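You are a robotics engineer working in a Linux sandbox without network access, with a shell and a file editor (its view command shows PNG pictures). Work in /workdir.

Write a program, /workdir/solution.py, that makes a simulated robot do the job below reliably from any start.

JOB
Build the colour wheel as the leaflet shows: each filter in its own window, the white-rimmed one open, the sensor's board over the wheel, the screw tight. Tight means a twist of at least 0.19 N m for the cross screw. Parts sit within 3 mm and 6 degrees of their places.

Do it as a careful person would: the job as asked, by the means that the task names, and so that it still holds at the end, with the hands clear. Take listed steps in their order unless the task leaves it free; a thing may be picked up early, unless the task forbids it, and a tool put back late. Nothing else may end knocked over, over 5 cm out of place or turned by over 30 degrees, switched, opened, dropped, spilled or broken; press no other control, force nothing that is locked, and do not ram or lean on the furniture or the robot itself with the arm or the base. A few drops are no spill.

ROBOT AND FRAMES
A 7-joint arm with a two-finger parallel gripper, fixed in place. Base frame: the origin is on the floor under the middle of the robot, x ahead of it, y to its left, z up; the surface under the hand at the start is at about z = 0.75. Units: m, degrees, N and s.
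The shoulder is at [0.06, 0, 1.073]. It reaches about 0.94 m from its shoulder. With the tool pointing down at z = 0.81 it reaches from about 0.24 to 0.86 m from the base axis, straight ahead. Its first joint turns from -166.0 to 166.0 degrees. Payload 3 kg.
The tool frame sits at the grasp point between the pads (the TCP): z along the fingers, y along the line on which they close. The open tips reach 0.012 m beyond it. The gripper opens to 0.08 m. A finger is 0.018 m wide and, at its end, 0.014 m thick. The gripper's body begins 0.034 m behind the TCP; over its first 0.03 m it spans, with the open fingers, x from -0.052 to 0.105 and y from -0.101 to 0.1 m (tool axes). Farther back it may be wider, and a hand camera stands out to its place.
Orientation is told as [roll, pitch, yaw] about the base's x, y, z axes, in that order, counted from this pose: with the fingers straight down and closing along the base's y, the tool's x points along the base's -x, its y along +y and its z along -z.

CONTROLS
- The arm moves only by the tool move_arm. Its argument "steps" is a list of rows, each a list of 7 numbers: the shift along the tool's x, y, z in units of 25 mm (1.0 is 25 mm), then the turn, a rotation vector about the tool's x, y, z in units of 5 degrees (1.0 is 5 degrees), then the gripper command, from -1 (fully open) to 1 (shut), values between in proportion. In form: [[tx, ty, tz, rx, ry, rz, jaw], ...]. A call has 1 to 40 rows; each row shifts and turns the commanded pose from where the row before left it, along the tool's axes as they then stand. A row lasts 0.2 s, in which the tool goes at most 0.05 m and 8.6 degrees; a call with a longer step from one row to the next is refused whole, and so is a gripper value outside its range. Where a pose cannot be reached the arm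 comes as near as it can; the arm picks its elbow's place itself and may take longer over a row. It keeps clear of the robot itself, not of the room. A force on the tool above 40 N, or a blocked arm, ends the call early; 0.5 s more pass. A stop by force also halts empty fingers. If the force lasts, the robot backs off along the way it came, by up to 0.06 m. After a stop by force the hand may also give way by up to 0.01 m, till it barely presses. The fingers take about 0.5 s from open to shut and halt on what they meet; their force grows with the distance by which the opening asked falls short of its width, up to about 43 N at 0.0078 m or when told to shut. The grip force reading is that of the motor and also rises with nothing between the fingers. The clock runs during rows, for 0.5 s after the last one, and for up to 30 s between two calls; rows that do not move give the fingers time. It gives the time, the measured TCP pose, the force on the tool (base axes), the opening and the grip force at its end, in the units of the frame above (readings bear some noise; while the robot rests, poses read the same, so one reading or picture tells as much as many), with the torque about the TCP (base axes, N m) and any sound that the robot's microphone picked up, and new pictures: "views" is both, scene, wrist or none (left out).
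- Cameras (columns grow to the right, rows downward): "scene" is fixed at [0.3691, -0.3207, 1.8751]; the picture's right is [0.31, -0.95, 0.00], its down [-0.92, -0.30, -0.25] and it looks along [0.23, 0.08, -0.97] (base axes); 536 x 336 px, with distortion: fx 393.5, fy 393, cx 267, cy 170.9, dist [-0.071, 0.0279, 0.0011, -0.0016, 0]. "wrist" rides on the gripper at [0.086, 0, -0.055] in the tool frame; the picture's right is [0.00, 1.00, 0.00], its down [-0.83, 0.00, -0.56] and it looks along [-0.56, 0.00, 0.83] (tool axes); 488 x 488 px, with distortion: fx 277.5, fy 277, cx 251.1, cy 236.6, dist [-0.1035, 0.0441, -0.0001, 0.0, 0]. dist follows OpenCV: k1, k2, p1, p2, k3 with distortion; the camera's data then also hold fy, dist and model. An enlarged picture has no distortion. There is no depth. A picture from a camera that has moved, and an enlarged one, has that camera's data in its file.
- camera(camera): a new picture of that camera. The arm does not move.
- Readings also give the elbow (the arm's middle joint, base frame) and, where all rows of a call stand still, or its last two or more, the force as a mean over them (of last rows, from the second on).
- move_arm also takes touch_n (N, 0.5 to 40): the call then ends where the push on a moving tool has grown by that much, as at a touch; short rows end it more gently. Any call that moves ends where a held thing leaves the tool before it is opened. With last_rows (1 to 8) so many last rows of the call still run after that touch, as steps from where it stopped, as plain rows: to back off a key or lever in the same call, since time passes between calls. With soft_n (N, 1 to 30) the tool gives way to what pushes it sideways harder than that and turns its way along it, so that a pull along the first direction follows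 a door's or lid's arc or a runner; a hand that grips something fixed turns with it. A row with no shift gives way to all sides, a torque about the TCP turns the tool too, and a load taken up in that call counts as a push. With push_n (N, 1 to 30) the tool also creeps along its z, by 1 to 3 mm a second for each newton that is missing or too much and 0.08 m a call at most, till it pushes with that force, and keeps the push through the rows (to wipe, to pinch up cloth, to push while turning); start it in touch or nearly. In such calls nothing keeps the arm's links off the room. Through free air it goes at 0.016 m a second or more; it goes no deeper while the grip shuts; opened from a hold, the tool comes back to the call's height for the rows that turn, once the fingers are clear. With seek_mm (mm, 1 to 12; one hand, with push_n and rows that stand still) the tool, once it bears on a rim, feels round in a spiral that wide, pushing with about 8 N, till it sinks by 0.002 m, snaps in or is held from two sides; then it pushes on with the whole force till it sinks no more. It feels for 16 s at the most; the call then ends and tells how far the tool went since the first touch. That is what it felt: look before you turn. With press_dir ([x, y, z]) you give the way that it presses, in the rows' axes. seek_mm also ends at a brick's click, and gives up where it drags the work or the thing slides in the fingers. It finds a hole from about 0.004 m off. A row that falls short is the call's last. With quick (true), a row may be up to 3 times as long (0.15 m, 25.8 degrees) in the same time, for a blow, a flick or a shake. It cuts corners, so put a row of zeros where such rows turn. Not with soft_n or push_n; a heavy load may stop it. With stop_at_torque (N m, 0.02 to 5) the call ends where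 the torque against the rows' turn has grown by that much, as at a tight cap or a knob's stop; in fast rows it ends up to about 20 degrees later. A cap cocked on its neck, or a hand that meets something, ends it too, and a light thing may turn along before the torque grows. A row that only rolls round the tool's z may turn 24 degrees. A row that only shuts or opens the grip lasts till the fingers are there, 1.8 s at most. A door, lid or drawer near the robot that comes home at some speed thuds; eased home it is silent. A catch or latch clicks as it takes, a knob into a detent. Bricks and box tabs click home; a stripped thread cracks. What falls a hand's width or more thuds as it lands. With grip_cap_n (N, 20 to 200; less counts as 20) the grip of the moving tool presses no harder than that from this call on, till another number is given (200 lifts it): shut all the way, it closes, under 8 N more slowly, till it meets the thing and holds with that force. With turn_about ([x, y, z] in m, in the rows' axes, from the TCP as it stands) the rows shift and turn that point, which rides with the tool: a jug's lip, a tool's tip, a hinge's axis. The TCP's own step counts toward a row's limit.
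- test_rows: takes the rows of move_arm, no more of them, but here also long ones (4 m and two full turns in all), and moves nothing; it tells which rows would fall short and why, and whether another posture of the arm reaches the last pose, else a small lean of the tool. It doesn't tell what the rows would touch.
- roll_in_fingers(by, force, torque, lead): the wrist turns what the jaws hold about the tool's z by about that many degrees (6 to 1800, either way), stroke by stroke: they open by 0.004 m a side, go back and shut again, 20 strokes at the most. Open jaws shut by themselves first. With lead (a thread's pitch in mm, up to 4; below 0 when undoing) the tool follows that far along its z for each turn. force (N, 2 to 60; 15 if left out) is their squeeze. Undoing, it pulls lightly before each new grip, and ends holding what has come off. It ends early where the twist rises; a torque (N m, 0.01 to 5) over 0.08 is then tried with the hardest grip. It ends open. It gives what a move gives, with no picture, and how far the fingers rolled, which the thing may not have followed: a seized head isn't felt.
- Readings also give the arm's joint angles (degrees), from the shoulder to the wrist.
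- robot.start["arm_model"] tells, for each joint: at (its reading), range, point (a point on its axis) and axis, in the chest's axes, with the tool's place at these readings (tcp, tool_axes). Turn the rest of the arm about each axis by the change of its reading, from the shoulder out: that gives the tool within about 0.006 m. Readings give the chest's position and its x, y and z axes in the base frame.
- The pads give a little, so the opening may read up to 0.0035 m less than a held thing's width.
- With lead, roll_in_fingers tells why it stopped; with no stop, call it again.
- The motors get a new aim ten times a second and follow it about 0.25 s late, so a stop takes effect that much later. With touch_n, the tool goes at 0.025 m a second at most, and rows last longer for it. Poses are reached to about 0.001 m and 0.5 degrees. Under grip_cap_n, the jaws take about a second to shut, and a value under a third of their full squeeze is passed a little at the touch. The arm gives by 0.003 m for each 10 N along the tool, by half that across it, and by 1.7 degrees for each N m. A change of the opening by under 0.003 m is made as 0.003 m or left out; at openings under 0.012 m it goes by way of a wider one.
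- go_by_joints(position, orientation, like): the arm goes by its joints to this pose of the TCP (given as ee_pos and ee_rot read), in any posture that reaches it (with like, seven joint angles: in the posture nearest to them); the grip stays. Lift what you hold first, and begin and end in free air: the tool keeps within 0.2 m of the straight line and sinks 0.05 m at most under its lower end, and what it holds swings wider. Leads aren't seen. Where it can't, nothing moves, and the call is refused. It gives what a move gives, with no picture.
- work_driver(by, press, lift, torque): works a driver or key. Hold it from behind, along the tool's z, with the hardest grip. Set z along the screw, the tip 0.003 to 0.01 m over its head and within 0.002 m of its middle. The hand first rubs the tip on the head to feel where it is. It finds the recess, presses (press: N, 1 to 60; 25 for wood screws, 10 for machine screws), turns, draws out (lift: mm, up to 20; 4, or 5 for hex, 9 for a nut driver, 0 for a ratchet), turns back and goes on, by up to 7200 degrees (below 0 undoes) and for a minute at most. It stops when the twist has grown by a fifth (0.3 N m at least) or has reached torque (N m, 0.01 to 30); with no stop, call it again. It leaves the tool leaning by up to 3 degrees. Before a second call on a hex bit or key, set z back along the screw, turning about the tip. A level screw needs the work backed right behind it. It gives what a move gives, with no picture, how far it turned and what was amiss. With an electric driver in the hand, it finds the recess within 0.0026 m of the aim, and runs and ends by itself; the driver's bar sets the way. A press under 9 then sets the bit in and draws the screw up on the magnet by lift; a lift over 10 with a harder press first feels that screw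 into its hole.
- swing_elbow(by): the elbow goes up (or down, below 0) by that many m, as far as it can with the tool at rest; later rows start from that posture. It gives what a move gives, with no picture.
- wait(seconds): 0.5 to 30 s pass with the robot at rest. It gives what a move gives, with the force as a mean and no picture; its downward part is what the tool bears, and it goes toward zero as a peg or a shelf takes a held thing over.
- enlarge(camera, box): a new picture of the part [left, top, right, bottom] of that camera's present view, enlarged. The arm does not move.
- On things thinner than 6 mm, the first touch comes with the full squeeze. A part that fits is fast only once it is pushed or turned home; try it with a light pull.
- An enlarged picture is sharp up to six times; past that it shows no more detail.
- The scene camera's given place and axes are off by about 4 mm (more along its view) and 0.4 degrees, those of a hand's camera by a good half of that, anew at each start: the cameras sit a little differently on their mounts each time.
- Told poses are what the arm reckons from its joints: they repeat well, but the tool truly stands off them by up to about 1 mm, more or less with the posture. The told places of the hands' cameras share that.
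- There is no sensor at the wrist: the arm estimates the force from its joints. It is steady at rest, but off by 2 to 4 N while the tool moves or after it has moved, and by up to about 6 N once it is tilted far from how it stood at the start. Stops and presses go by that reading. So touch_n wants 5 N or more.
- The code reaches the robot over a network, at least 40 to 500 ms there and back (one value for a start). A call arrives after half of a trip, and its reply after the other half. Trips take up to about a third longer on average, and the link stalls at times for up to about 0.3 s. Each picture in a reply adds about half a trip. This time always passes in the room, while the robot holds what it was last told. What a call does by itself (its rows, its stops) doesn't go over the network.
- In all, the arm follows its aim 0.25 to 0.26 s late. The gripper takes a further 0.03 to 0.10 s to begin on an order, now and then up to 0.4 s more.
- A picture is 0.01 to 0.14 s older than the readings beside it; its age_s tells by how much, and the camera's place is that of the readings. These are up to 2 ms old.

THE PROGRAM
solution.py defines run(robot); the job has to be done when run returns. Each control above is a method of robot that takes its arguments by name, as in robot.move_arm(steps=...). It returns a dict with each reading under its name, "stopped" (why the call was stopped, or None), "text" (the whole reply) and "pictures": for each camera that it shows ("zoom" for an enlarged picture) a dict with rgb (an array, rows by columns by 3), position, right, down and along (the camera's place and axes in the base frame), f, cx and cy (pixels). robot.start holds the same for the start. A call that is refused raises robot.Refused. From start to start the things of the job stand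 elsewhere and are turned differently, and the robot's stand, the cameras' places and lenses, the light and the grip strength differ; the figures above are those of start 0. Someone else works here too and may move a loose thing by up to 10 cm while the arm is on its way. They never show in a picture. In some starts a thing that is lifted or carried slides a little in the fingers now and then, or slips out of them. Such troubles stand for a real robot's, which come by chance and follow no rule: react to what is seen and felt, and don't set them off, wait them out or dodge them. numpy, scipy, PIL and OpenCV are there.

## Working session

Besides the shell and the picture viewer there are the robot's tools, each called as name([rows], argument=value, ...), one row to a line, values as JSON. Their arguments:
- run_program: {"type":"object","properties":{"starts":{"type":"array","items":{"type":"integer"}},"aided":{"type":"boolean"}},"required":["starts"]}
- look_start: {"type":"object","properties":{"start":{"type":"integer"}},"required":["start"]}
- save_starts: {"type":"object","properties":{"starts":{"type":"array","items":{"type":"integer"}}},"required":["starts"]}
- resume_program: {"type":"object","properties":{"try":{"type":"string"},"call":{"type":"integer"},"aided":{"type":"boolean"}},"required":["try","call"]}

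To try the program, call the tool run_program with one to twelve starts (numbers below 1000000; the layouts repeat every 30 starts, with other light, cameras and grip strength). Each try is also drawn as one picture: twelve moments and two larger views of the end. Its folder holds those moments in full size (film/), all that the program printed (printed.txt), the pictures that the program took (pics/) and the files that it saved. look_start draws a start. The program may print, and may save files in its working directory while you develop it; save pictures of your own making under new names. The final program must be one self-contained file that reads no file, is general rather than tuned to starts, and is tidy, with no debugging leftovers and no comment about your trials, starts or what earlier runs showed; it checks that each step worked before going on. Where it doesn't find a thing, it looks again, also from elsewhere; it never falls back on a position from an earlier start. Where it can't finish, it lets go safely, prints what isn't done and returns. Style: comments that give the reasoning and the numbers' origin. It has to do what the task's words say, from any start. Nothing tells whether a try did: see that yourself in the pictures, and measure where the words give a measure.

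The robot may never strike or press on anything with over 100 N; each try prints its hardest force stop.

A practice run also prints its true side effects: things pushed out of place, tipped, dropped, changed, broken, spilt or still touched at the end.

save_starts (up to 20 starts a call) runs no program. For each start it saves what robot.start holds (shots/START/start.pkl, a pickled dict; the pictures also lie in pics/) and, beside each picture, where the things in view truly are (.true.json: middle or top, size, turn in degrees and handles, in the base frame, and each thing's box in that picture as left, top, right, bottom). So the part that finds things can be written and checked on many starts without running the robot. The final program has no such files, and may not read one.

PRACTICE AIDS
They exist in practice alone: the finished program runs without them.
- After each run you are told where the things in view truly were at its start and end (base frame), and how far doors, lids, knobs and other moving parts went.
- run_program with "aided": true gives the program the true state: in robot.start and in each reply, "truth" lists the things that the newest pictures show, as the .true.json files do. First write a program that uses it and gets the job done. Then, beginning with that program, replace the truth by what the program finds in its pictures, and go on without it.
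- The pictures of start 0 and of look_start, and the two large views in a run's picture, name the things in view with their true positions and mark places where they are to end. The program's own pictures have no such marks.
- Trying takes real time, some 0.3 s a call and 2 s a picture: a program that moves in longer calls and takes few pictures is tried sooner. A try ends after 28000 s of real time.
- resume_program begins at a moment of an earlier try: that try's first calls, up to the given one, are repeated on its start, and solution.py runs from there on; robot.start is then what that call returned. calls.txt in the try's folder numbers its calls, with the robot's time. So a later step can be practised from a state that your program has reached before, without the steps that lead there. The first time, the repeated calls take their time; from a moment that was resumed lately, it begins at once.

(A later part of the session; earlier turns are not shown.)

```bash
cd /workdir && cat src/50_hand.py src/60_survey.py
```

```text
# ----------------------------------------------------------------------------
# The arm and its camera.
# ----------------------------------------------------------------------------

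FINGERS_DOWN = np.diag([-1.0, 1.0, -1.0, 1.0])
TIP = 11.8              # the fingertips reach this far beyond the TCP
HEEL = -5.7             # and the pads begin here
PAD = 9.0               # half of a finger's width
PADS = UP * (TIP + HEEL) / 2      # between the pads' middles
FULL_GAP = 80.0
STICTION = np.array([0.4, 0.4, 0.4, 0.2, 0.2, 0.2])
TWIST_LIMIT = 140.0     # the last joint turns 166 degrees each way, and the elbow uses up some
# The hand camera in the tool's frame as the robot tells it; calibration corrects it.
TOLD_MOUNT = shift(85.6, 0, -53.75) @ turn(y=-34.22) @ turn(z=90)


class Trouble(Exception):
    """A step has not worked; the message says what was seen or felt."""


def tool_pose(point, yaw, lean=0.0):
    """The camera faces along `yaw`; a lean swings the fingers on in that direction."""
    return shift(*point) @ turn(z=yaw) @ turn(y=-lean) @ FINGERS_DOWN


def lean_of(pose):
    return float(np.degrees(np.arctan2(-pose[2, 0], -pose[2, 2])))


def about_pads(x=0.0, y=0.0, z=0.0):
    return shift(*PADS) @ turn(x, y, z) @ shift(*-PADS)


def swing_of(pose):
    """The shortest turn (a rotation vector) from straight down to the tool's z."""
    axis = np.cross(-UP, pose[:3, 2])
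    return unit(axis) * np.degrees(np.arctan2(length(axis), -pose[2, 2]))


def finger_boxes(gap):
    """x, y and z ranges in the tool's frame: the pads, and the fingers that splay behind them."""
    return [(x, sorted(side * (gap / 2 + np.array(y))), z) for side in (-1, 1)
            for x, y, z in [((-PAD, PAD), (0, 14.5), (HEEL, TIP)), ((-10, 10), (8, 21), (-16, HEEL)),
                            ((-11, 11), (14, 27), (-28, -16)), ((-11, 11), (8, 27), (-38, -28))]]


PALM = ((-21, 21), (-102, 102), (-100, -34))
BODY_BOXES = [PALM,
              ((-30, 30), (-100, 100), (-115, -65)),
              ((-52, -25), (-18, 18), (-88, -46)),      # the box opposite the camera
              ((73, 106), (-15, 15), (-86, -49)),       # the camera
              ((30, 73), (-6, 6), (-100, -68))]         # its bracket
ARM_RADIUS = 55.0
# From the wrist joint along the forearm and to its left, where it has a housing and a strut.
FOREARM = np.array([(0, -10), (0, 35), (0, 75), (60, 70), (120, 55), (170, 25), (170, -5),
                    (220, 0), (270, 0), (320, 0)])


def open_pads():
    """The edges of the fully opened pads that face the camera."""
    shape = Shape(0.5)
    end = 9.2       # their corners are rounded, and so seem to end short of the tips
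    for side in (-1, 1):
        inner, outer, heel = side * (FULL_GAP / 2 + np.array([1.5, 9.3, 8.4]))
        for x, z in [(8.9, end), (8.9, HEEL), (-8.9, HEEL)]:
            shape.line([x, inner, z], [x, heel, z])
        shape.line([8.9, outer, end], [8.9, outer, HEEL]).line([3, heel, HEEL], [-8.9, heel, HEEL])
    return shape


class Hand:
    """Moves the tool through poses and takes pictures with its camera."""

    def __init__(self, robot):
        self.robot = robot
        model = robot.start["arm_model"]
        joints = 1000 * np.array(model["point"])
        self.shoulder = joints[0] + 1000 * np.array(robot.start["chest position"])
        self.upper_arm = length(joints[3] - joints[1])
        self.forearm = length(joints[5] - joints[3])
        to_tcp = 1000 * np.array(model["tcp"]) - joints[5]
        self.wrist_back = float(to_tcp @ model["axis"][6])
        self.wrist_aside = float(np.sqrt(to_tcp @ to_tcp - self.wrist_back ** 2))
        # The forearm's axis passes above the elbow joint, by this angle as seen from the wrist.
        self.crank = float(np.arccos(unit(joints[5] - joints[3]) @ model["axis"][4]))
        # The last joint turns against the yaw; this yaw is the middle of its range.
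        self.easy_twist = -float(np.mean(model["range"][6]))
        self.lens = robot.start["pictures"]["wrist"]
        self.correction = np.eye(4)
        # The told places of tool and camera disagree by about 1 mm, the same all
        # over the table. The camera's are taken, as things are found with them.
        self.offset = np.zeros(3)
        self.opening = FULL_GAP
        self.read(robot.start)
        self.offset = (told_pose(self.lens) - self.pose @ TOLD_MOUNT)[:3, 3]
        self.read(robot.start)
        self.restart_aim()

    def read(self, reply):
        self.reply = reply
        self.pose = shift(*(1000 * np.array(reply["ee_pos"]) + self.offset))
        self.pose[:3, :3] = Rotation.from_euler("xyz", reply["ee_rot"], degrees=True).as_matrix()
        self.pose = self.pose @ FINGERS_DOWN
        self.gap = 1000 * reply["finger_gap"]
        self.wound = -reply["joint angles"][6] - self.easy_twist
        self.force = np.array(reply.get("mean force", reply["contact_force"]))
        return reply

    def restart_aim(self):
        """After a stop, rows go on from about where the tool stands."""
        self.aim = self.pose.copy()

    def wrist(self, pose):
        """Where the wrist joint is when the arm stretches out to a tool pose."""
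        back = pose[:3, 3] - self.wrist_back * pose[:3, 2]
        inward = self.shoulder - back
        return back + self.wrist_aside * unit(inward - (inward @ pose[:3, 2]) * pose[:3, 2])

    def spare_reach(self, pose):
        return self.upper_arm + self.forearm - length(self.wrist(pose) - self.shoulder)

    def arm(self, pose):
        """Middles of balls of ARM_RADIUS that fill the wrist and the forearm, elbow up."""
        axis = pose[:3, 2]
        back, wrist = pose[:3, 3] - self.wrist_back * axis, self.wrist(pose)
        for _ in range(3):
            span = length(self.shoulder - wrist)
            inward = (self.shoulder - wrist) / span
            cos = (self.forearm ** 2 + span ** 2 - self.upper_arm ** 2) / (2 * self.forearm * span)
            rise = np.arccos(min(cos, 1.0)) + self.crank
            along = np.cos(rise) * inward + np.sin(rise) * unit(UP - inward[2] * inward)
            wrist = back + self.wrist_aside * unit(along - (along @ axis) * axis)
        left = unit(np.cross(axis, along))
        return np.vstack([back + 45 * axis, back, wrist + FOREARM @ np.array([along, left])])

    def twist(self, pose):
        """About how far the last joint is from the middle of its range at a pose."""
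        yaw = yaw_of(turn(*-swing_of(pose)) @ pose @ FINGERS_DOWN)
        return wrap(yaw - bearing(pose[:3, 3] - self.shoulder) - self.easy_twist)

    def posed(self, point, twist, swing):
        yaw = twist + self.easy_twist + bearing(point - self.shoulder)
        return shift(*point) @ turn(*swing) @ turn(z=yaw) @ FINGERS_DOWN

    def between(self, start, end, spacing=30.0):
        """Poses along the straight line, turning the way that the last joint allows."""
        a, b = (np.r_[p[:3, 3], self.twist(p), swing_of(p)] for p in (start, end))
        a[3] = self.wound + wrap(a[3] - self.wound)
        n = int(max(length(b[:3] - a[:3]) / spacing, length(b[3:] - a[3:]) / 16)) + 1
        path = np.linspace(a, b, n + 1)
        out = path[:, :2] - self.shoulder[:2]
        radii = np.linalg.norm(out, axis=1, keepdims=True)
        # The line is bent outwards where it would pass close by the robot's own column.
        path[:, :2] += unit(out) * np.maximum(0, min(400, radii[0, 0], radii[-1, 0]) - radii)
        return [self.posed(v[:3], v[3], v[4:]) for v in path]

    def rows(self, aims):
        jaw = float(1 - 2 * self.opening / FULL_GAP)
        return [[*map(float, as_six(inv(a) @ b) / [25, 25, 25, 5, 5, 5]), jaw]
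                for a, b in zip(aims, aims[1:])]

    def can_reach(self, goal):
        reply = self.robot.test_rows(steps=self.rows(self.between(self.aim, goal, 80)))
        return not reply.get("would fall short")

    def move(self, poses, pace=45.0, rest=0, **options):
        """Go through the poses, `pace` mm a row at most, then stand for `rest` rows.

        Tells whether the tool went all the way.
        """
        aims = [self.aim]
        for pose in poses:
            start, way = aims[-1], as_six(inv(aims[-1]) @ pose)
            n = int(max(length(way[:3]) / pace, length(way[3:]) / 8.4)) + 1
            aims += [start @ nudge(way * (i + 1) / n) for i in range(n)]
        aims += [aims[-1]] * rest
        for first in range(0, len(aims) - 1, 40):
            part = aims[first:first + 41]
            reply = self.read(self.robot.move_arm(steps=self.rows(part), **options))
            self.aim = nudge(as_six(part[-1]))      # keeps rounding errors from piling up
            if reply["stopped"] or "out of reach" in reply["text"] or "leant on" in reply["text"]:
                self.restart_aim()
                return False
        if rest and poses:
            # Rows are relative, so the robot's aim drifts from the one reckoned here. At rest
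            # the tool is off its aim only by what the joints' friction leaves.
            off = as_six(inv(self.pose) @ self.aim) / 2
            self.aim = self.pose @ nudge(np.clip(off, -STICTION, STICTION))
        return True

    def set_jaw(self, opening, rest=2):
        self.opening = float(np.clip(opening, 0, FULL_GAP))
        self.move([], rest=rest)

    @property
    def mount(self):
        return TOLD_MOUNT @ self.correction

    def look(self, point=None, radius=None):
        """A picture of the ball of that radius round the point, or of all in view."""
        side = self.lens["rgb"].shape[0]
        middle, half = np.full(2, side / 2), side / 2
        if point is not None:
            x, y, z = carry(inv(self.pose @ self.mount), point)
            z = max(z, 20.0)
            r2 = min((x * x + y * y) / z ** 2, 2.0)
            bend = 1 + self.lens["dist"][0] * r2 + self.lens["dist"][1] * r2 ** 2
            # Enlarging more than six times shows no more detail.
            half = np.clip(self.lens["f"] * radius / z * np.sqrt(1 + r2), side / 12, side / 2)
            middle = [self.lens["cx"], self.lens["cy"]] + self.lens["f"] * bend * np.r_[x, y] / z
            middle = np.clip(middle, half, side - half)
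        frame = [float(v) for v in (*(middle - half), *(middle + half))]
        view = View(self.robot.enlarge(camera="wrist", box=frame)["pictures"]["zoom"],
                    self.correction)
        own = boxes_shape(finger_boxes(self.gap) + [((-21, 21), (-102, 102), (-70, -34))])
        view.blockers.append((own, self.tool_in(view)))
        # The margin covers the camera's misplacement, some 3 mm, before it is calibrated.
        view.open &= ~ndimage.binary_dilation(view.silhouette(own, self.tool_in(view)),
                                              iterations=14)
        return view

    def tool_in(self, view):
        """The tool's pose at the time of a picture."""
        return view.pose @ inv(self.mount)

    def calibrate(self):
        """Find where the camera truly sits, from how it sees the open pads."""
        view, pads = self.look(self.pose[:3, 3], 65), open_pads()
        view.blockers.clear()
        offsets = grid(8, 0.8, view.pose[:3, :3].T)
        guesses = search([view], pads, [self.tool_in(view)], offsets, 0.8)
        tool, share = best_fit([view], pads, guesses, [3, 3, 3, 0, 0, 0.3], reach=0.8)
        if share > 0.4:
            self.correction = inv(TOLD_MOUNT) @ inv(tool) @ view.pose

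    def align(self, views, points):
        """Find how the camera is truly turned, from where it has seen one point ahead of the tool.

        A camera that is askew sees that point go round in a circle as the tool turns.
        """
        tools = [self.tool_in(view) for view in views]
        terms = np.vstack([np.c_[tool[:2, :2], np.eye(2)] for tool in tools])
        x, y = np.linalg.lstsq(terms, np.array(points)[:, :2].ravel(), rcond=None)[0][:2]
        lever = (carry(inv(tools[0]), points[0]) - PADS)[2]
        back = about_pads(np.degrees(y / lever), np.degrees(-x / lever))
        self.correction = inv(TOLD_MOUNT) @ back @ self.mount


# ----------------------------------------------------------------------------
# Finding things on the table.
# ----------------------------------------------------------------------------

HALF_HEIGHT = 9.0       # of a typical part


def table_bearings(picture, shoulder):
    """Between which directions from the shoulder the green table lies within reach."""
    angles, radii = np.meshgrid(np.arange(-140, 141, 2.0), np.arange(400, 881, 20.0))
    points = np.stack([shoulder[0] + radii * np.cos(np.radians(angles)),
                       shoulder[1] + radii * np.sin(np.radians(angles)), TABLE + 0 * radii], -1)
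    view = View(picture, np.eye(4))     # the lens's slight distortion does not matter here
    green = is_table(*hsv(sample(cv2.blur(view.rgb, (3, 3)), view.project(points))))
    green &= view.shows(points.reshape(-1, 3)).reshape(green.shape)
    if green.sum() < 100:
        return -110.0, 110.0
    return tuple(np.percentile(angles[green], [6, 94]))


class Chart:
    """A grid over the arm's surroundings, onto which views are laid."""

    CELL = 4.0

    def __init__(self, views):
        self.views = views
        eyes = np.array([view.eye[:2] for view in views])
        low, high = eyes.min(0) - 500, eyes.max(0) + 500
        self.xy = np.stack(np.meshgrid(np.arange(low[0], high[0], self.CELL),
                                       np.arange(low[1], high[1], self.CELL)), -1)

    def share(self, test, height):
        """For each cell at that height, the share of the views in which its colour passes."""
        points = np.dstack([self.xy, np.full(self.xy.shape[:2], TABLE + height)])
        votes = np.zeros((*self.xy.shape[:2], 2), np.float32)
        for view in self.views:
            marks = np.dstack([test(*hsv(view.rgb)) & view.open, view.open]).astype(np.float32)
            votes += sample(marks, view.project(points).clip(-9, 9999))
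        return votes[..., 0] / np.maximum(votes[..., 1], 0.5)

    def patches(self, test, height, size, allowed=None, yaws=range(0, 180, 5), count=3):
        """The best places for a rectangle of a colour that has other colours round it."""
        share = self.share(test, height)
        rim = 16
        n = int((np.hypot(*size) / 2 + 1.5 * rim) / self.CELL)
        offsets = self.CELL * np.stack(np.meshgrid(*[np.arange(-n, n + 1)] * 2), -1)
        best, best_yaw = np.full(share.shape, -1.0), np.zeros(share.shape)
        for yaw in yaws:
            outside = (np.abs(offsets @ turn(z=yaw)[:2, :2]) - np.array(size) / 2).max(-1)
            inner, ring = outside < 0, (outside >= 0) & (outside < rim)
            score = cv2.filter2D(share, -1, inner / inner.sum() - ring / ring.sum())
            best_yaw[score > best] = yaw
            best = np.maximum(best, score)
        if allowed is not None:
            best[~allowed(self.xy)] = -1
        found = []
        while len(found) < count and best.max() > 0.15:
            cell = np.unravel_index(best.argmax(), best.shape)
            found.append(upright(*self.xy[cell], TABLE, best_yaw[cell]))
            best[np.linalg.norm(self.xy - self.xy[cell], axis=-1) < max(size) / 2] = -1
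        return found

    def table(self):
        """The outline of the table's top, as far as it was seen."""
        green = ndimage.binary_opening(self.share(is_table, 0) > 0.6, iterations=4)
        labels, _ = ndimage.label(green)
        sizes = np.bincount(labels[green], minlength=2)
        large = green & (sizes[labels] > 0.2 * sizes.max())
        return cv2.convexHull(self.xy[large].astype(np.float32))

    def stand(self):
        fits = [fit(self.views, STAND, pose @ turn(z=half) @ shift(-25), [20, 20, 3, 0, 0, 8],
                    reach=8, pivot=(25, 0, PLATE_TOP))
                for pose in self.patches(is_pale, PLATE_TOP, (210, 156)) for half in (0, 180)]
        pose, share = max(fits, key=lambda item: item[1], default=(None, 0))
        return pose if share > 0.6 else None    # turned the wrong way, half the edges still fit

    def leaflet(self, stand):
        """Its foot is a pale strip somewhere behind the stand."""
        def behind(xy):
            return (np.abs((xy - stand[:2, 3]) @ stand[:2, :2] - [25, 280]) < [300, 170]).all(-1)

        fits = [fit(self.views, LEAFLET, foot @ shift(y=-22) @ LEAFLET_SLOPE, [15, 5, 8, 1, 2, 2], 8)
                for foot in self.patches(is_pale, 12, (420, 30), behind,
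                                         yaw_of(stand) + np.arange(-30, 31, 2.0))]
        return max(fits, key=lambda item: item[1], default=(None, 0))[0]

    def solid(self, shape, test):
        """Where a tall thing of one colour stands: its silhouette covers that colour best."""
        gains = [(2.0 * test(*hsv(view.rgb)) - 1) * view.open for view in self.views]
        size = np.ptp(shape.hulls[0], axis=0)

        def cover(x, y, arc):       # the yaw is counted in mm along the thing's end
            pose = upright(x, y, TABLE, np.degrees(2 * arc / size[0]))
            return sum(gain[view.silhouette(shape, pose)].sum()
                       for view, gain in zip(self.views, gains)
                       if carry(inv(view.pose) @ pose, shape.hulls[0])[:, 2].min() > 100), pose

        def climb(place, steps):
            best = cover(*place)
            for step in steps:
                moving = True
                while moving:
                    moving = False
                    for move in step * np.vstack([np.eye(3), -np.eye(3)]):
                        trial = cover(*(place + move))
                        if trial[0] > best[0]:
                            best, place, moving = trial, place + move, True
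            return *best, place

        starts = [climb(np.r_[pose[:2, 3], np.radians(yaw) * size[0] / 2], [30, 12])
                  for pose in self.patches(test, size[2] / 2, size[:2], yaws=range(0, 180, 30),
                                           count=4) for yaw in (0, 60, 120)]
        if not starts:
            return None
        score, pose, _ = climb(max(starts, key=lambda item: item[0])[2], [6, 3, 1.5])
        return pose if score > 0 else None


def painted(view, part, pose):
    """Whether the part's colours are seen where they would be at that pose."""
    glossy = part in FILTERS.values()       # and of one colour all over
    for points, test in part.paint:
        facing = glossy | ~part.shape.hides(points, carry(inv(pose), view.eye))
        points = carry(pose, points)
        points = points[facing & view.shows(points, part.shape)]
        if len(points) >= 3 and not test(*hsv(view.colour(points, glossy))):
            return False
    return True


class Blob:
    """Something small that lies about: the spot under it, its width and its pixels' colours."""

    def __init__(self, place, size, colours, range_):
        self.place, self.size, self.range = place, size, range_
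        self.colours = hsv(colours)
        # No part is higher than 30 mm, and the wide ones no higher than 16.
        self.shape = Shape(99).cylinder(size / 2, 0, 30 if size < 65 else 16)

    def unlike(self, part):
        """About 0 if the blob has the part's size and colours, 1 and more if it hasn't."""
        share = np.mean(part.paint[0][1](*self.colours))
        if part is SENSOR:      # its black body tells it from the green filter
            dark, board = is_dark(*self.colours), is_board(*self.colours)
            share = min(2 * np.mean(dark), np.mean(dark | board))
        return 2 * abs(np.log(self.size / part.size)) + 3 * max(0.0, 0.5 - share)


def all_pixels(view):
    return np.stack(np.meshgrid(*map(np.arange, view.size)), -1)


def log_colours(rgb):
    """In logarithms a shadow shifts all three channels alike and leaves the tint as it was."""
    return np.log(cv2.GaussianBlur(rgb.astype(np.float32), (0, 0), 0.8) + 10)


def gather_blobs(view, odd, known=()):
    """Join odd pixels into blobs, which rest on the table or on the known things."""
    odd = ndimage.binary_opening(odd, np.ones((2, 2)))
    labels, count = ndimage.label(ndimage.binary_fill_holes(
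        ndimage.binary_closing(odd, iterations=2)))
    blobs = []
    for label in range(1, count + 1):
        inside = labels == label
        if (inside & odd).sum() <= 8:
            continue
        # Follow the line of sight down till it is half a part's height from something.
        pixel = all_pixels(view)[inside].mean(0)
        sight = view.on_plane(pixel, np.arange(TABLE + 110, TABLE, -1)[:, None])
        room = np.min([sight[:, 2] - TABLE,
                       *(shape.distance(carry(inv(pose), sight)) for shape, pose in known)], axis=0)
        middle = sight[np.argmax(room <= HALF_HEIGHT)]
        slant = unit(middle - view.eye) @ view.pose[:3, 2]
        size = 2 * np.sqrt(inside.sum() * slant / np.pi) / view.scale(middle)
        if 6 < size < 180:
            blobs.append(Blob(middle - HALF_HEIGHT * UP, size, view.rgb[inside & odd],
                              length(middle - view.eye)))
    return blobs


def find_changes(before, view, known):
    """What differs between two views from one place, by more than a pixel's shift would make."""
    source = before.project(view.on_plane(all_pixels(view), TABLE + PLATE_TOP))
    old, new = sample(log_colours(before.rgb), source), log_colours(view.rgb)
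    both = view.open & (sample(before.open.astype(np.uint8), source) > 0)
    new -= np.median((new - old)[both], axis=0)
    change = np.maximum(new - cv2.dilate(old, None), cv2.erode(old, None) - new).max(2)
    return gather_blobs(view, both & (change > 0.14), known)


def find_blobs(view, table, known):
    """What differs from the table in a view, leaving out the known things."""
    ground = view.on_plane(all_pixels(view), TABLE).reshape(-1, 3)
    top = Shape(1e3).prism(table[:, 0], 0, 2 * TABLE)
    free = view.open & (top.distance(ground) < -4).reshape(view.open.shape)
    for shape, pose in known:
        if carry(inv(view.pose) @ pose, np.vstack(shape.hulls))[:, 2].max() > 50:
            free &= ~ndimage.binary_dilation(view.silhouette(shape, pose), iterations=3)
    green = free & is_table(*hsv(view.rgb))
    if green.sum() < 500:
        return []
    logs = log_colours(view.rgb)
    backdrop = np.median(logs[green], axis=0)
    for _ in range(2):
        change = logs - backdrop
        light = change.mean(2)
        odd = (np.linalg.norm(change - light[..., None], axis=2) > 0.13) | (light > 0.4)
        odd |= light < -0.75
        bare = (green & ~ndimage.binary_dilation(odd, iterations=2)).astype(np.float32)
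        backdrop = backdrop + (cv2.blur(change * bare[..., None], (61, 61))
                               / (cv2.blur(bare, (61, 61))[..., None] + 0.02))
    return gather_blobs(view, odd & free)
```

```bash
cd /workdir && cat src/70_room.py
```

```text
# ----------------------------------------------------------------------------
# Keeping clear: grips and ways for the hand among the things on the table.
# ----------------------------------------------------------------------------

PLAY = 10.0             # the jaws open this much wider than a part
# Close to the table, the hand can lean this far before its box or its camera touches.
LOW_LEANS = (-48, 28)
BODY_CLOUD = boxes_cloud(BODY_BOXES, 10)


@functools.lru_cache(maxsize=None)
def finger_cloud(gap):
    return boxes_cloud(finger_boxes(gap), 5)


class Grip:
    """A way to take a part: the jaws' opening and the tool's pose in the part's frame.

    Leaning the fingers outwards lengthens the reach, from 800 mm to 895 mm at 48 degrees.
    short, rise: the pads stop short of the part's axis, or higher up than usual.
    roll, aside: the jaws come down rolled, or wide open and to one side (-1 or 1). As
        they shut they draw the part straight, as they do when they meet flat faces askew;
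        `shut` is the tool's pose then.
    """

    def __init__(self, part, yaw, lean=0, short=0, rise=0, roll=0, aside=0):
        def tool_at(yaw, roll):
            cos, sin, _ = heading(lean)
            height = part.tips + rise + TIP * cos + (PAD - 2) * abs(sin)    # rounded corners
            tool = tool_pose(UP * height - heading(yaw) * (PADS[2] * sin + short), yaw, lean)
            tool = tool @ about_pads(x=roll)
            across = carry(inv(tool), part.corners[part.corners[:, 2] > part.tips])[:, 1]
            return tool @ shift(y=(across.max() + across.min()) / 2), np.ptp(across) + PLAY

        self.askew = wrap(yaw, part.faces) if part.faces else 0
        self.shut, _ = tool_at(yaw - self.askew, 0)
        tool, needed = tool_at(yaw, roll)
        self.opening = FULL_GAP if aside else needed
        self.tool = tool @ shift(y=aside * (self.opening - needed) / 2)
        self.cost = (abs(self.askew) / 5 + abs(short) / 2 + abs(rise) / 3 + abs(roll) / 3
                     + 4 * abs(aside))
        # How much of the part's height lies between the pads, in mm.
        flat = part.width / 3 if part.faces == 90 else 0
        flank = (np.outer(np.arange(part.tips, part.height - 1, 0.25), UP)
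                 - heading(yaw - self.askew) * np.clip(short, -flat, flat))
        self.overlap = (np.abs(carry(inv(self.shut), flank) - PADS).max(1) < PAD - 0.5).sum() / 4


def hover(part, pose, tool, room=8.0):
    """The tool's pose lifted till the fingertips are clear above the part."""
    tips = carry(tool, finger_cloud(part.width))[:, 2].min()
    return shift(z=carry(pose, part.corners)[:, 2].max() + room - tips) @ tool


class Room:
    """What is known to stand on the table."""

    def __init__(self, hand):
        self.hand = hand
        self.table = None
        self.stand = None
        self.fixtures = {}      # shape: pose
        self.fitted = {}        # part: its pose in the frame of its seat
        self.blobs = []         # whatever lies about loose
        self.snags = []         # tool poses on the way to which the hand met something unknown

    def known(self):
        return [*self.fixtures.items(), (STAND, self.stand), (FOOT, self.stand),
                *((part.shape, self.pose_of(part)) for part in self.fitted)]

    def seat(self, part):
        """Where the part belongs. The wheel has play on its shaft, and its windows with it."""
        if part in FILTERS.values():
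            return self.pose_of(WHEEL) @ inv(WHEEL.seat) @ part.seat
        return self.stand @ part.seat

    def pose_of(self, part):
        return self.seat(part) @ self.fitted[part]

    def accept(self, part, pose):
        """Count the part as fitted if it is seated well within the job's 3 mm and 6 degrees."""
        off = inv(self.seat(part)) @ pose
        x, y, z = carry(off, part.middle) - part.middle
        if part is SCREW:       # it sinks as it is turned
            z -= np.clip(z, -SCREW_TRAVEL, 0)
        twist = abs(wrap(yaw_of(off), part.period)) if part.period else 0
        if length([x, y, z]) > 2.4 or max(tilt_of(off), twist - WHEEL_PLAY * (part is WHEEL)) > 5:
            return False
        self.fitted[part] = off
        return True

    def notice(self, view, recognised=()):
        """Replace the loose things that a view should show by those that it does."""
        def in_sight(blob):
            ball = blob.place + ring(blob.size / 2 + 10, 0)
            return view.shows(ball).all() and sample(
                view.open.astype(np.uint8), view.project(ball)[None]).all()

        fresh = [blob for blob in find_blobs(view, self.table, self.known() + list(recognised))
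                 if length((blob.place - self.hand.shoulder)[:2]) < 930]
        self.blobs = [blob for blob in self.blobs if not in_sight(blob)] + fresh
        return fresh

    def forget(self, part, pose):
        """Drop the blobs that were this part, which is about to be gripped."""
        self.blobs = [blob for blob in self.blobs
                      if part.shape.distance(carry(inv(pose), [blob.place + HALF_HEIGHT * UP])) > 12]

    def distance(self, points, horizon=30.0):
        """The least distance of the points from the things, if it is under the horizon."""
        low, high = points.min(0) - horizon, points.max(0) + horizon
        least = horizon
        for shape, pose in self.known() + [(blob.shape, shift(*blob.place)) for blob in self.blobs]:
            corners = carry(pose, shape.bounds)
            if (corners.max(0) > low).all() and (corners.min(0) < high).all():
                least = min(least, shape.distance(carry(inv(pose), points)).min())
        return least

    def clearance(self, tool, opening, load=None):
        """How much room the hand has at a pose. Its body and the arm are less well known
        than the fingers, so they are given 4 and 10 mm more. `load`: points of a held part.
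        """
        fingers = finger_cloud(round(opening))
        body = carry(tool, BODY_CLOUD)
        return min(self.distance(carry(tool, fingers if load is None else np.r_[fingers, load])),
                   self.distance(body) - 4, body[:, 2].min() - TABLE - 4,
                   self.distance(self.hand.arm(tool), 100) - ARM_RADIUS - 10)

    def ease(self, tool, opening):
        """How good a pose is for work: roomy, and well inside the arm's and last joint's range.

        Below zero it is of no use. The first 2 mm of room matter most, and 7 mm are enough.
        """
        twist = abs(self.hand.twist(tool))
        leeway = min(self.hand.spare_reach(tool) - 3, (TWIST_LIMIT - twist) / 2)
        if leeway > -30:
            leeway = min(leeway, self.clearance(tool, opening) - 0.5)
        return (min(leeway, 7) + 4 * min(leeway, 2)) * (1 - twist / 400)

    def hidden(self, point, eye):
        return any(shape.hides(carry(inv(pose), [point]), carry(inv(pose), eye))[0]
                   for shape, pose in self.known())

    def rate(self, part, pose, grip):
        """A grip's ease, and what it costs in risks and in further handling."""
        tool = pose @ grip.tool
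        fingers = carry(tool, finger_cloud(round(grip.opening)))
        graze = min(fingers[:, 2].min() - TABLE,
                    part.shape.distance(carry(inv(pose), fingers)).min())
        ease = min(self.ease(tool, grip.opening), 30 * graze, 10 * (grip.overlap - 2.5),
                   5 * self.hand.spare_reach(shift(z=part.clear + 15) @ tool))
        cost = grip.cost + length(swing_of(tool)) / 6
        if ease > 0:
            eye = (hover(part, pose, tool) @ self.hand.mount)[:3, 3]
            cost += 4 * self.hidden(carry(pose, part.middle), eye)
            cost += 12 * any(length(as_six(inv(snag) @ tool)) < 25 for snag in self.snags)
        if tilt_of(pose) > 30:      # it should be possible to set it down upright
            lean = lean_of(grip.shut)
            cost += abs(lean - np.clip(lean, *LOW_LEANS))
        return ease, cost

    def plain_grips(self, part, pose, leans, seat=None):
        """Firm and straight grips, the best first; given a seat, those that serve there too."""
        @functools.lru_cache(maxsize=None)
        def ease_at_seat(yaw, lean):
            grip = Grip(part, yaw, lean)
            return max(self.ease(seat @ turned @ grip.tool, grip.opening) for turned in part.turns)

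        options = []
        for lean, yaw in itertools.product(leans, range(0, 360, part.faces or 10)):
            grip = Grip(part, yaw, lean)
            ease, cost = self.rate(part, pose, grip)
            if ease > 0 and seat is not None:
                ease = min(ease, 4 * ease_at_seat(yaw % (part.period or 10), lean))
            if ease > 0:
                options.append((ease - cost, grip))
        return [grip for _, grip in sorted(options, key=lambda option: -option[0])]

    def any_grips(self, part, pose):
        """Grips for a part that is far out, hemmed in or tipped over, the best first.

        The best plain grips, even if of no use, are improved by small random changes.
        """
        steps = np.array([5, 4, 2, 2, 6, 1])
        # Slender things would be pushed over by jaws that come from one side.
        sideways = 0 if part in (SCREW, DRIVER) else 1
        limits = [720, 180, 14, 10, 12 * sideways, sideways]

        @functools.lru_cache(maxsize=None)
        def rated(*numbers):
            grip = Grip(part, *numbers)
            if ((np.abs(numbers) > limits).any() or abs(grip.askew) > part.faces / 3.3
                    or length(swing_of(pose @ grip.tool)) > 66):
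                return -np.inf, -np.inf, grip
            ease, cost = self.rate(part, pose, grip)
            return ease - cost, ease, grip

        starts = itertools.product(range(0, 360, part.faces or 15), range(-170, 180, 10), [0], [0],
                                   [0], [0])
        dice, options = np.random.default_rng(len(self.snags)), []
        for best in sorted(starts, key=lambda numbers: -rated(*numbers)[0])[:10]:
            for _ in range(250):
                trial = tuple(best + steps * dice.integers(-2, 3, 6) * (dice.random(6) < 0.4))
                if rated(*trial)[0] > rated(*best)[0]:
                    best = trial
            options.append(rated(*best))
        return [grip for _, ease, grip in sorted(options, key=lambda option: -option[0]) if ease > 0]

    def free_spots(self, near, radius):
        """Spots on the table, in easy reach, with that much room round them; the nearest first."""
        spots = [np.r_[(self.hand.shoulder + out * heading(angle))[:2], TABLE]
                 for out in range(480, 741, 40) for angle in range(-140, 141, 4)]
        return sorted((spot for spot in spots
                       if cv2.pointPolygonTest(self.table, tuple(spot[:2]), True) > radius + 60
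                       and self.distance(spot[None], radius) >= radius),
                      key=lambda spot: length(spot - near))

    def raised(self, tool, margin, load=None):
        """The pose, lifted till the hand and its load have that margin.

        They also keep above the height of the parts, in case one has been moved unseen.
        """
        tips = finger_cloud(round(self.hand.gap))
        lowest = carry(tool, tips if load is None else np.r_[tips, load])[:, 2].min()
        for rise in np.arange(max(0, TABLE + 32 - lowest), 400, 8):
            if self.clearance(shift(z=rise) @ tool, self.hand.gap, load) >= margin:
                break
        return shift(z=rise) @ tool

    def way(self, goal, load=None, margin=14.0):
        """Poses that lead straight up, across above all in between, and down to the goal."""
        poses = self.hand.between(self.hand.aim, goal, 20)
        heights = [self.raised(pose, margin, load)[2, 3] for pose in poses]
        # No dips on the way, and each height is gained a step before it is needed.
        heights = ndimage.maximum_filter1d(heights, 3, mode="nearest")
        heights = np.minimum(np.maximum.accumulate(heights),
                             np.maximum.accumulate(heights[::-1])[::-1])
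        return [shift(z=z - pose[2, 3]) @ pose for pose, z in zip(poses, heights)] + [goal]
```

```bash
cd /workdir && cat src/80_job.py
```

```text
# ----------------------------------------------------------------------------
# Looking round.
# ----------------------------------------------------------------------------

LOOKOUT = TABLE + 325           # the hand passes over everything here; the leaflet is 280 high
LEVEL = [4, 4, 1, 0, 0, 6]      # slack of a fit for something whose tilt is known


def orientations(part, step=15):
    """All the ways round that a part can lie, about `step` degrees apart."""
    for tilt in range(0, 181, step):
        count = max(1, round(360 * np.sin(np.radians(tilt)) / step))
        for way, spin in itertools.product(range(count), range(0, part.period or 1, step)):
            yield turn(*(tilt * heading(360 * way / count))) @ turn(z=spin)


class Finder:
    """Moves the hand camera about to learn where things are."""

    def __init__(self, hand, room):
        self.hand, self.room = hand, room
        self.records = {}       # shape: a view of it, in which to find what falls onto it later

    def look(self, point=None, radius=None):
        """A picture in which the known things hide what is behind them."""
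        view = self.hand.look(point, radius)
        view.blockers += [thing for thing in self.room.known() if thing[0] is not FOOT]
        return view

    def close_up(self, part, pose, margin=10):
        return self.look(carry(pose, part.middle), part.extent + margin)

    def look_out(self, angle, radius):
        """Bring the camera high above a spot, tilted so that it looks nearly straight down."""
        hand = self.hand
        point = hand.shoulder + np.clip(radius, 430, 715) * heading(angle)
        goal = tool_pose([*point[:2], LOOKOUT], angle, -15)
        if self.room.stand is None:
            way = hand.between(shift(z=max(0, LOOKOUT - hand.aim[2, 3])) @ hand.aim, goal, 45)
        else:
            way = self.room.way(goal, margin=25)
        hand.move(way, rest=2)

    def look_over(self, point):
        out = (point - self.hand.shoulder)[:2]
        self.look_out(bearing(out), length(out) + 40)

    def look_round(self, point, radius):
        """Three views from different sides of the ball of that radius round a point."""
        hand, room, views = self.hand, self.room, []
        out = (point - hand.shoulder)[:2]
        above = [*(hand.shoulder[:2] + unit(out) * min(length(out), 760)),
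                 point[2] + max(70, 1.2 * radius)]
        tools = [tool_pose(above, bearing(out) + aside) for aside in (75, 0, -75)]
        hand.opening = FULL_GAP
        for tool in sorted(tools, key=hand.twist, reverse=bool(hand.wound > hand.twist(tools[1]))):
            hand.move(room.way(room.raised(tool, 25)), rest=2)
            views.append(self.look(point, radius))
        return views

    def stations(self, aside=0.0):
        """Lookouts that cover the table in two sweeps; a view is some 60 degrees of arc wide."""
        hand = self.hand
        first, last = table_bearings(hand.robot.start["pictures"]["scene"], hand.shoulder)
        angles = np.linspace(first, last, int((last - first) / 32) + 2) + aside
        if bearing(hand.pose[:3, 3] - hand.shoulder) > angles.mean():
            angles = angles[::-1]
        return [(angle, 570) for angle in angles] + [(angle, 715) for angle in angles[::-1]]

    def survey(self):
        """Find the stand, what must not be touched, and whatever lies about."""
        room, views = self.room, []
        for aside in (0, 16, -8):
            for station in self.stations(aside):
                self.look_out(*station)
                views.append(self.hand.look())
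            chart = Chart(views)
            if room.stand is None:
                room.stand = chart.stand()
            if room.stand is not None:
                break
        else:
            raise Trouble("the stand with the motor's shaft is nowhere to be seen")
        room.table = chart.table()
        found = {LEAFLET: chart.leaflet(room.stand),
                 BLOCK: chart.solid(BLOCK_WITH_DRIVER, is_wood),
                 BIN: chart.solid(BIN, FILTER_TESTS["blue"]),
                 HOLDER: next(iter(chart.patches(is_wood, 10, (52, 40), count=1)), None)}
        room.fixtures.update({shape: pose for shape, pose in found.items() if pose is not None})
        if BLOCK in room.fixtures:
            room.fixtures.setdefault(DRIVER.shape, room.fixtures[BLOCK] @ DRIVER.seat)
        blobs = [blob for view in views for blob in room.notice(view)]
        room.blobs = []
        for blob in sorted(blobs, key=lambda blob: blob.range):
            if all(length(blob.place - other.place) > 10 or blob.size > 1.3 * other.size
                   for other in room.blobs):
                room.blobs.append(blob)

    def align_camera(self):
        """Calibrate the camera's direction on the stand's plate, a large and sharp target."""
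        room, middle = self.room, [*np.mean(PLATE, axis=0), PLATE_TOP]
        views = self.look_round(carry(room.stand, middle), 135)
        fits = [fit([view], STAND, room.stand, [5, 5, 3, 1, 1, 1], 4, middle) for view in views]
        if min(share for _, share in fits) > 0.5:
            self.hand.align(views, [carry(pose, middle) for pose, _ in fits])
            self.hand.calibrate()

    def record(self, shape, pose):
        self.look_over(pose[:3, 3])
        self.records[shape] = self.hand.look()

    def recognise(self, part, place):
        """The part's pose if an enlarged picture shows it standing there on the table."""
        view = self.close_up(part, shift(*place), 20)
        step = max(0.8, part.radius / 25)
        poses = [upright(*place, yaw) for yaw in range(0, part.period or 1, 8)]
        guesses = search([view], part.shape, poses, grid(14 + part.radius / 5, step), step, 5)
        pose, share = best_fit([view], part.shape, guesses, LEVEL)
        if share < 0.55 or place[2] > TABLE + 2:
            return None
        if part is WHEEL:       # its nine windows differ by the white rim alone
            pose = max((pose @ turn(z=40 * k) for k in range(9)),
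                       key=lambda turned: painted(view, part, turned))
        # From afar its direction is seen better than its range, which the table's height gives.
        pose[:3, 3] = view.on_plane(view.project(pose[:3, 3]), TABLE)
        return pose if painted(view, part, pose) else None

    def pin_down(self, part, place):
        """The part's pose if views from three sides show it lying there, any way round."""
        middle = place + HALF_HEIGHT * UP
        views = self.look_round(middle, part.extent + 20)
        step = max(1.4, part.extent / 10)       # what its edges move between two orientations
        poses = [shift(*middle) @ turned @ shift(*-part.middle) for turned in orientations(part)]
        offsets = grid(9 + part.extent / 5, step, np.eye(3))
        guesses = search(views, part.shape, poses, offsets, step, 25)
        slack = [4, 4, 4, 15, 15, 15 if part.period else 0]
        pose, share = best_fit(views, part.shape, guesses, slack, 1.5 * step, part.middle)
        if share > 0.5 and sum(painted(view, part, pose) for view in views) > 1:
            return pose
        return None

    def prospects(self, part, last_seen, aside):
        """Views and what they show: of where the part or its like was seen, of what it may
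        have fallen onto, then of all the table.
        """
        hand, room = self.hand, self.room
        likely = sorted(room.blobs, key=lambda blob: blob.unlike(part))[:3]
        for place in [blob.place for blob in likely] if last_seen is None else [last_seen]:
            self.look_over(place)
            view = hand.look(np.r_[place[:2], TABLE], 140 + part.extent)
            yield view, room.notice(view)
        for before in self.records.values() if last_seen is not None else ():
            hand.move(room.way(hand.tool_in(before), margin=25), rest=2)
            view = hand.look()
            yield view, find_changes(before, view, room.known())
        for station in self.stations(aside):
            self.look_out(*station)
            view = hand.look()
            yield view, room.notice(view)

    def find(self, part, last_seen=None):
        """The part's pose. One that has not been handled or missed yet most likely stands."""
        passes = [(self.recognise, 1.5, 0), (self.pin_down, 1.3, 16), (self.pin_down, 2.5, -8)]
        for identify, limit, aside in passes[last_seen is not None:]:
            tried = []
            for view, blobs in self.prospects(part, last_seen, aside):
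                for blob in sorted(blobs, key=lambda blob: blob.unlike(part))[:4]:
                    if blob.unlike(part) > limit or any(length(blob.place - place) < 4
                                                        for place in tried):
                        continue
                    tried.append(blob.place)
                    pose = identify(part, blob.place)
                    if pose is not None:
                        self.room.notice(view, [(part.shape, pose)])
                        self.room.forget(part, pose)
                        return pose
        raise Trouble("it is nowhere to be seen")

    def confirm(self, part, pose):
        """Measure a part from close by, just before it is gripped."""
        view = self.close_up(part, pose)
        if len(view.outline(part.shape, pose)[0]) < 40:
            return pose         # hidden from here, so the last measurement has to do
        guesses = search([view], part.shape, [pose], grid(6, 0.6), 0.6)
        pose, share = best_fit([view], part.shape, guesses, LEVEL, 1.5, part.middle, True)
        if share < 0.4 or part in FILTERS.values() and not painted(view, part, pose):
            raise Trouble("it is no longer where it was")
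        return pose

    def inspect(self, part, guess, views):
        """Whether the views show the part on its seat. If so, its place is noted."""
        play = WHEEL_PLAY if part is WHEEL else 0
        turned = [guess @ turn(z=yaw) for yaw in range(-2 * play, 2 * play + 1, 2)]
        guesses = search(views, part.shape, turned, grid(2.5, 0.5), 0.5) + [guess]
        slack = [1, 1, 1, 2, 2, 3 if part.period else 0]
        pose, share = best_fit(views, part.shape, guesses, slack, 1.5, part.middle)
        coloured_right = part not in FILTERS.values() or any(painted(view, part, pose)
                                                             for view in views)
        return share > 0.4 and coloured_right and self.room.accept(part, pose)

    def review(self):
        """Look the build over from three sides. Gives the parts that are not on their seats."""
        room = self.room
        views = self.look_round(carry(room.stand, [25, 0, FLAT_TOP]), 105)
        room.stand = fit(views, STAND, room.stand, [2, 2, 1, 0.3, 0.3, 0.4])[0]
        # The spacer is hidden, but the wheel's height vouches for it.
        return [part for part in PARTS[1:] if part in room.fitted
                and not self.inspect(part, room.pose_of(part), views)]

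    def find_socket(self, socket, yaw):
        """Measure the tool block or the holder anew, and search the table if it has gone.

        Gives the screwdriver's pose, with that yaw, if it stands in there.
        """
        room = self.room
        name, bottom, _ = SOCKETS[socket]
        for _ in range(3):
            pose = room.fixtures.get(socket)
            if pose is not None:
                views = self.look_round(carry(pose, 100 * UP), 125)
                turned = [pose @ turn(z=by) for by in range(-12, 13, 3)]
                guesses = search(views, socket, turned, grid(20, 2), 2)
                pose, share = best_fit(views, socket, guesses, LEVEL, reach=3)
                if share > 0.5:
                    break
            self.survey()
        else:
            raise Trouble(f"the {name} is nowhere to be seen")
        room.fixtures[socket] = pose
        foot = upright(*carry(pose, bottom * UP), yaw_of(pose) if yaw is None else yaw)
        leaning = [foot @ turn(*by) for by in grid(7, 0.7)]     # as far as the holes allow
        guesses = search(views, DRIVER.shape, leaning, np.zeros((1, 3)), 2)
        pose, share = best_fit(views, DRIVER.shape, guesses, [1, 1, 1, 2, 2, 0])
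        return pose if share > 0.5 and any(painted(view, DRIVER, pose) for view in views) else None


# ----------------------------------------------------------------------------
# Picking up, carrying and setting down.
# ----------------------------------------------------------------------------

class Handler:
    """Grips parts and moves them about."""

    def __init__(self, robot):
        self.robot = robot
        self.hand = Hand(robot)
        self.room = Room(self.hand)
        self.finder = Finder(self.hand, self.room)
        self.part = None        # what is in the fingers
        self.held = np.eye(4)   # and its pose in the tool's frame
        self.last_seen = {}     # part: where it was when it was last reached for or carried

    def choose_grip(self, pose, grips):
        """The first of the grips that the arm itself finds in reach."""
        return next((grip for grip in grips[:12] if self.hand.can_reach(pose @ grip.tool)), None)

    def go(self, goal):
        """Take the hand, and at half speed the part in it, to a pose in free air."""
        load = carry(self.held, self.part.cloud) if self.part else None
        if not self.hand.move(self.room.way(goal, load), pace=25 if self.part else 45, rest=2):
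            raise Trouble(self.hand.reply["stopped"] or "the hand did not get where it was to go")

    def steer(self, goal, tolerance=0.3):
        """Bring the tool gently to a pose, as exactly as its sticking joints allow.

        What counts is the place of the held part's foot, or else of the TCP.
        """
        hand, foot = self.hand, self.held[:3, 3]
        for _ in range(5):
            if not hand.move([goal], pace=5, rest=2, touch_n=12):
                self.room.snags.append(goal)
                raise Trouble(hand.reply["stopped"] or "the hand met something in its way")
            miss = carry(goal, foot) - carry(hand.pose, foot)
            if length(miss * [1, 1, 0.5]) < tolerance:
                break
            goal = shift(*miss) @ hand.pose

    def rise(self, height):
        self.hand.move([shift(z=height) @ self.hand.aim], pace=8, rest=2)

    def lower(self, tool):
        """Go straight down to a pose's height or a touch. Tells how far above it that ended."""
        hand = self.hand
        hand.move([shift(z=tool[2, 3] - hand.aim[2, 3]) @ hand.aim], pace=2, rest=2, touch_n=8)
        return hand.pose[2, 3] - tool[2, 3]

    def reach_round(self, part, pose, grip):
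        """Bring the open fingers round the part, looking again on the way. Gives its pose."""
        self.last_seen[part] = carry(pose, part.middle)
        self.hand.opening = grip.opening
        self.go(hover(part, pose, pose @ grip.tool))
        pose = self.finder.confirm(part, pose)
        self.steer(hover(part, pose, pose @ grip.tool), 2.0)
        self.steer(pose @ grip.tool, 0.6)
        return pose

    def grasp(self, part, pose, grip):
        hand = self.hand
        pose = self.reach_round(part, pose, grip)
        if grip.opening == FULL_GAP:        # one finger sweeps the part along, so go slowly
            for opening in np.arange(FULL_GAP - 7, part.width, -7):
                hand.set_jaw(opening, rest=1)
        hand.set_jaw(0)
        self.part, self.held = part, inv(hand.pose) @ pose @ grip.tool @ inv(grip.shut)

    def holds(self):
        return self.part is not None and self.hand.gap > self.part.width / 3

    def measure_held(self):
        """See how the part sits in the fingers; it may have slid since it was last seen."""
        hand, part = self.hand, self.part
        if not self.holds():
            raise Trouble("it is not in the fingers")
        views = [self.finder.close_up(part, hand.pose @ self.held, 12)]
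        tool = hand.tool_in(views[0])
        if part is DRIVER:      # its tip matters most, and is small in a picture of the whole
            views.append(self.finder.look(carry(tool, self.held[:3, 3]), 25))
        slack = [1, 1, 1, 3, 3, 3 if part.period else 0]
        pivot = carry(inv(self.held), PADS)
        fine = min(4.0, 100 / part.extent)      # a tilt that moves its edges by under 2 mm
        # First a small slide is looked for, then a large one. The pads let it turn about their y.
        for slide, step, swing in ((5, 0.5, 5), (12, 1.0, 30)):
            angles = itertools.product(grid(4, fine, UP[None])[:, 2], grid(swing, fine, UP[None])[:, 2])
            tilted = [tool @ about_pads(x, y) @ self.held for x, y in angles]
            guesses = search(views, part.shape, tilted, grid(slide, step, tool[:3, [0, 2]].T), step)
            pose, share = best_fit(views, part.shape, guesses + [tool @ self.held], slack,
                                   2 * step, pivot)
            if share > 0.6:
                break
        if share < 0.4:
            raise Trouble("it does not sit in the fingers as it was gripped")
        self.held = inv(tool) @ pose

    def measure_below(self, shape, pose, mouth, slack, play=0):
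        """Measure what the held part goes onto from where the hand is, which cancels its errors.

        Gives None if that is not to be seen. It may have turned by `play`.
        """
        views = [self.finder.look(), self.finder.look(mouth, 30)]
        for view in views:
            view.blockers.append((self.part.shape, self.hand.tool_in(view) @ self.held))
        turned = [pose @ turn(z=yaw) for yaw in range(-play, play + 1)]
        guesses = search(views[:1], shape, turned, grid(5, 0.7), 0.7) + [pose]
        pose, share = best_fit(views, shape, guesses, slack, pivot=carry(inv(pose), mouth))
        return pose if share > 0.4 else None

    def let_go(self, part, pose):
        hand = self.hand
        hand.set_jaw(max(hand.gap, part.width) + PLAY)
        self.part, self.held = None, np.eye(4)
        self.last_seen[part] = carry(pose, part.middle)
        hand.move([hover(part, pose, hand.aim, 14)], pace=12, rest=2)

    def best_turn(self, seat):
        """Of the turns in which the held part fits a seat, the best that the arm can reach."""
        part = self.part
        eases = [self.room.ease(seat @ turned @ inv(self.held), part.width + PLAY)
                 for turned in part.turns]
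        for best in np.argsort(eases)[::-1][:8]:
            if eases[best] > -15 and self.hand.can_reach(seat @ part.turns[best] @ inv(self.held)):
                return part.turns[best]
        return None

    def park(self):
        """Set the held part down on a free spot, as upright as the grip allows.

        A part that is upside down is laid on its side first, and so is the screwdriver.
        """
        hand, room, part = self.hand, self.room, self.part
        lean = lean_of(inv(self.held))
        if abs(lean) > 100 or part is DRIVER:
            lean -= 90 if lean > -20 else -90
        load = np.vstack([carry(self.held, part.corners), finger_cloud(part.width)])
        for spot in room.free_spots(carry(hand.pose, PADS), min(part.extent + 45, 120))[:12]:
            for twist in sorted(range(-110, 111, 22), key=lambda twist: abs(twist - hand.wound)):
                tool = hand.posed(spot, twist, np.zeros(3)) @ turn(y=-np.clip(lean, *LOW_LEANS))
                tool = shift(z=TABLE - carry(tool, load)[:, 2].min()) @ tool
                pose = tool @ self.held
                if room.ease(tool, hand.gap + PLAY) <= 0 or not hand.can_reach(tool):
                    continue
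                if part.faces and tilt_of(pose) < 30 and not room.plain_grips(
                        part, upright(*pose[:2, 3], TABLE, yaw_of(pose)), [0], room.seat(part)):
                    continue
                self.go(shift(z=12) @ tool)
                self.lower(shift(z=-2) @ tool)
                self.let_go(part, pose)
                return
        raise Trouble("there is no free spot to set it down on")
```

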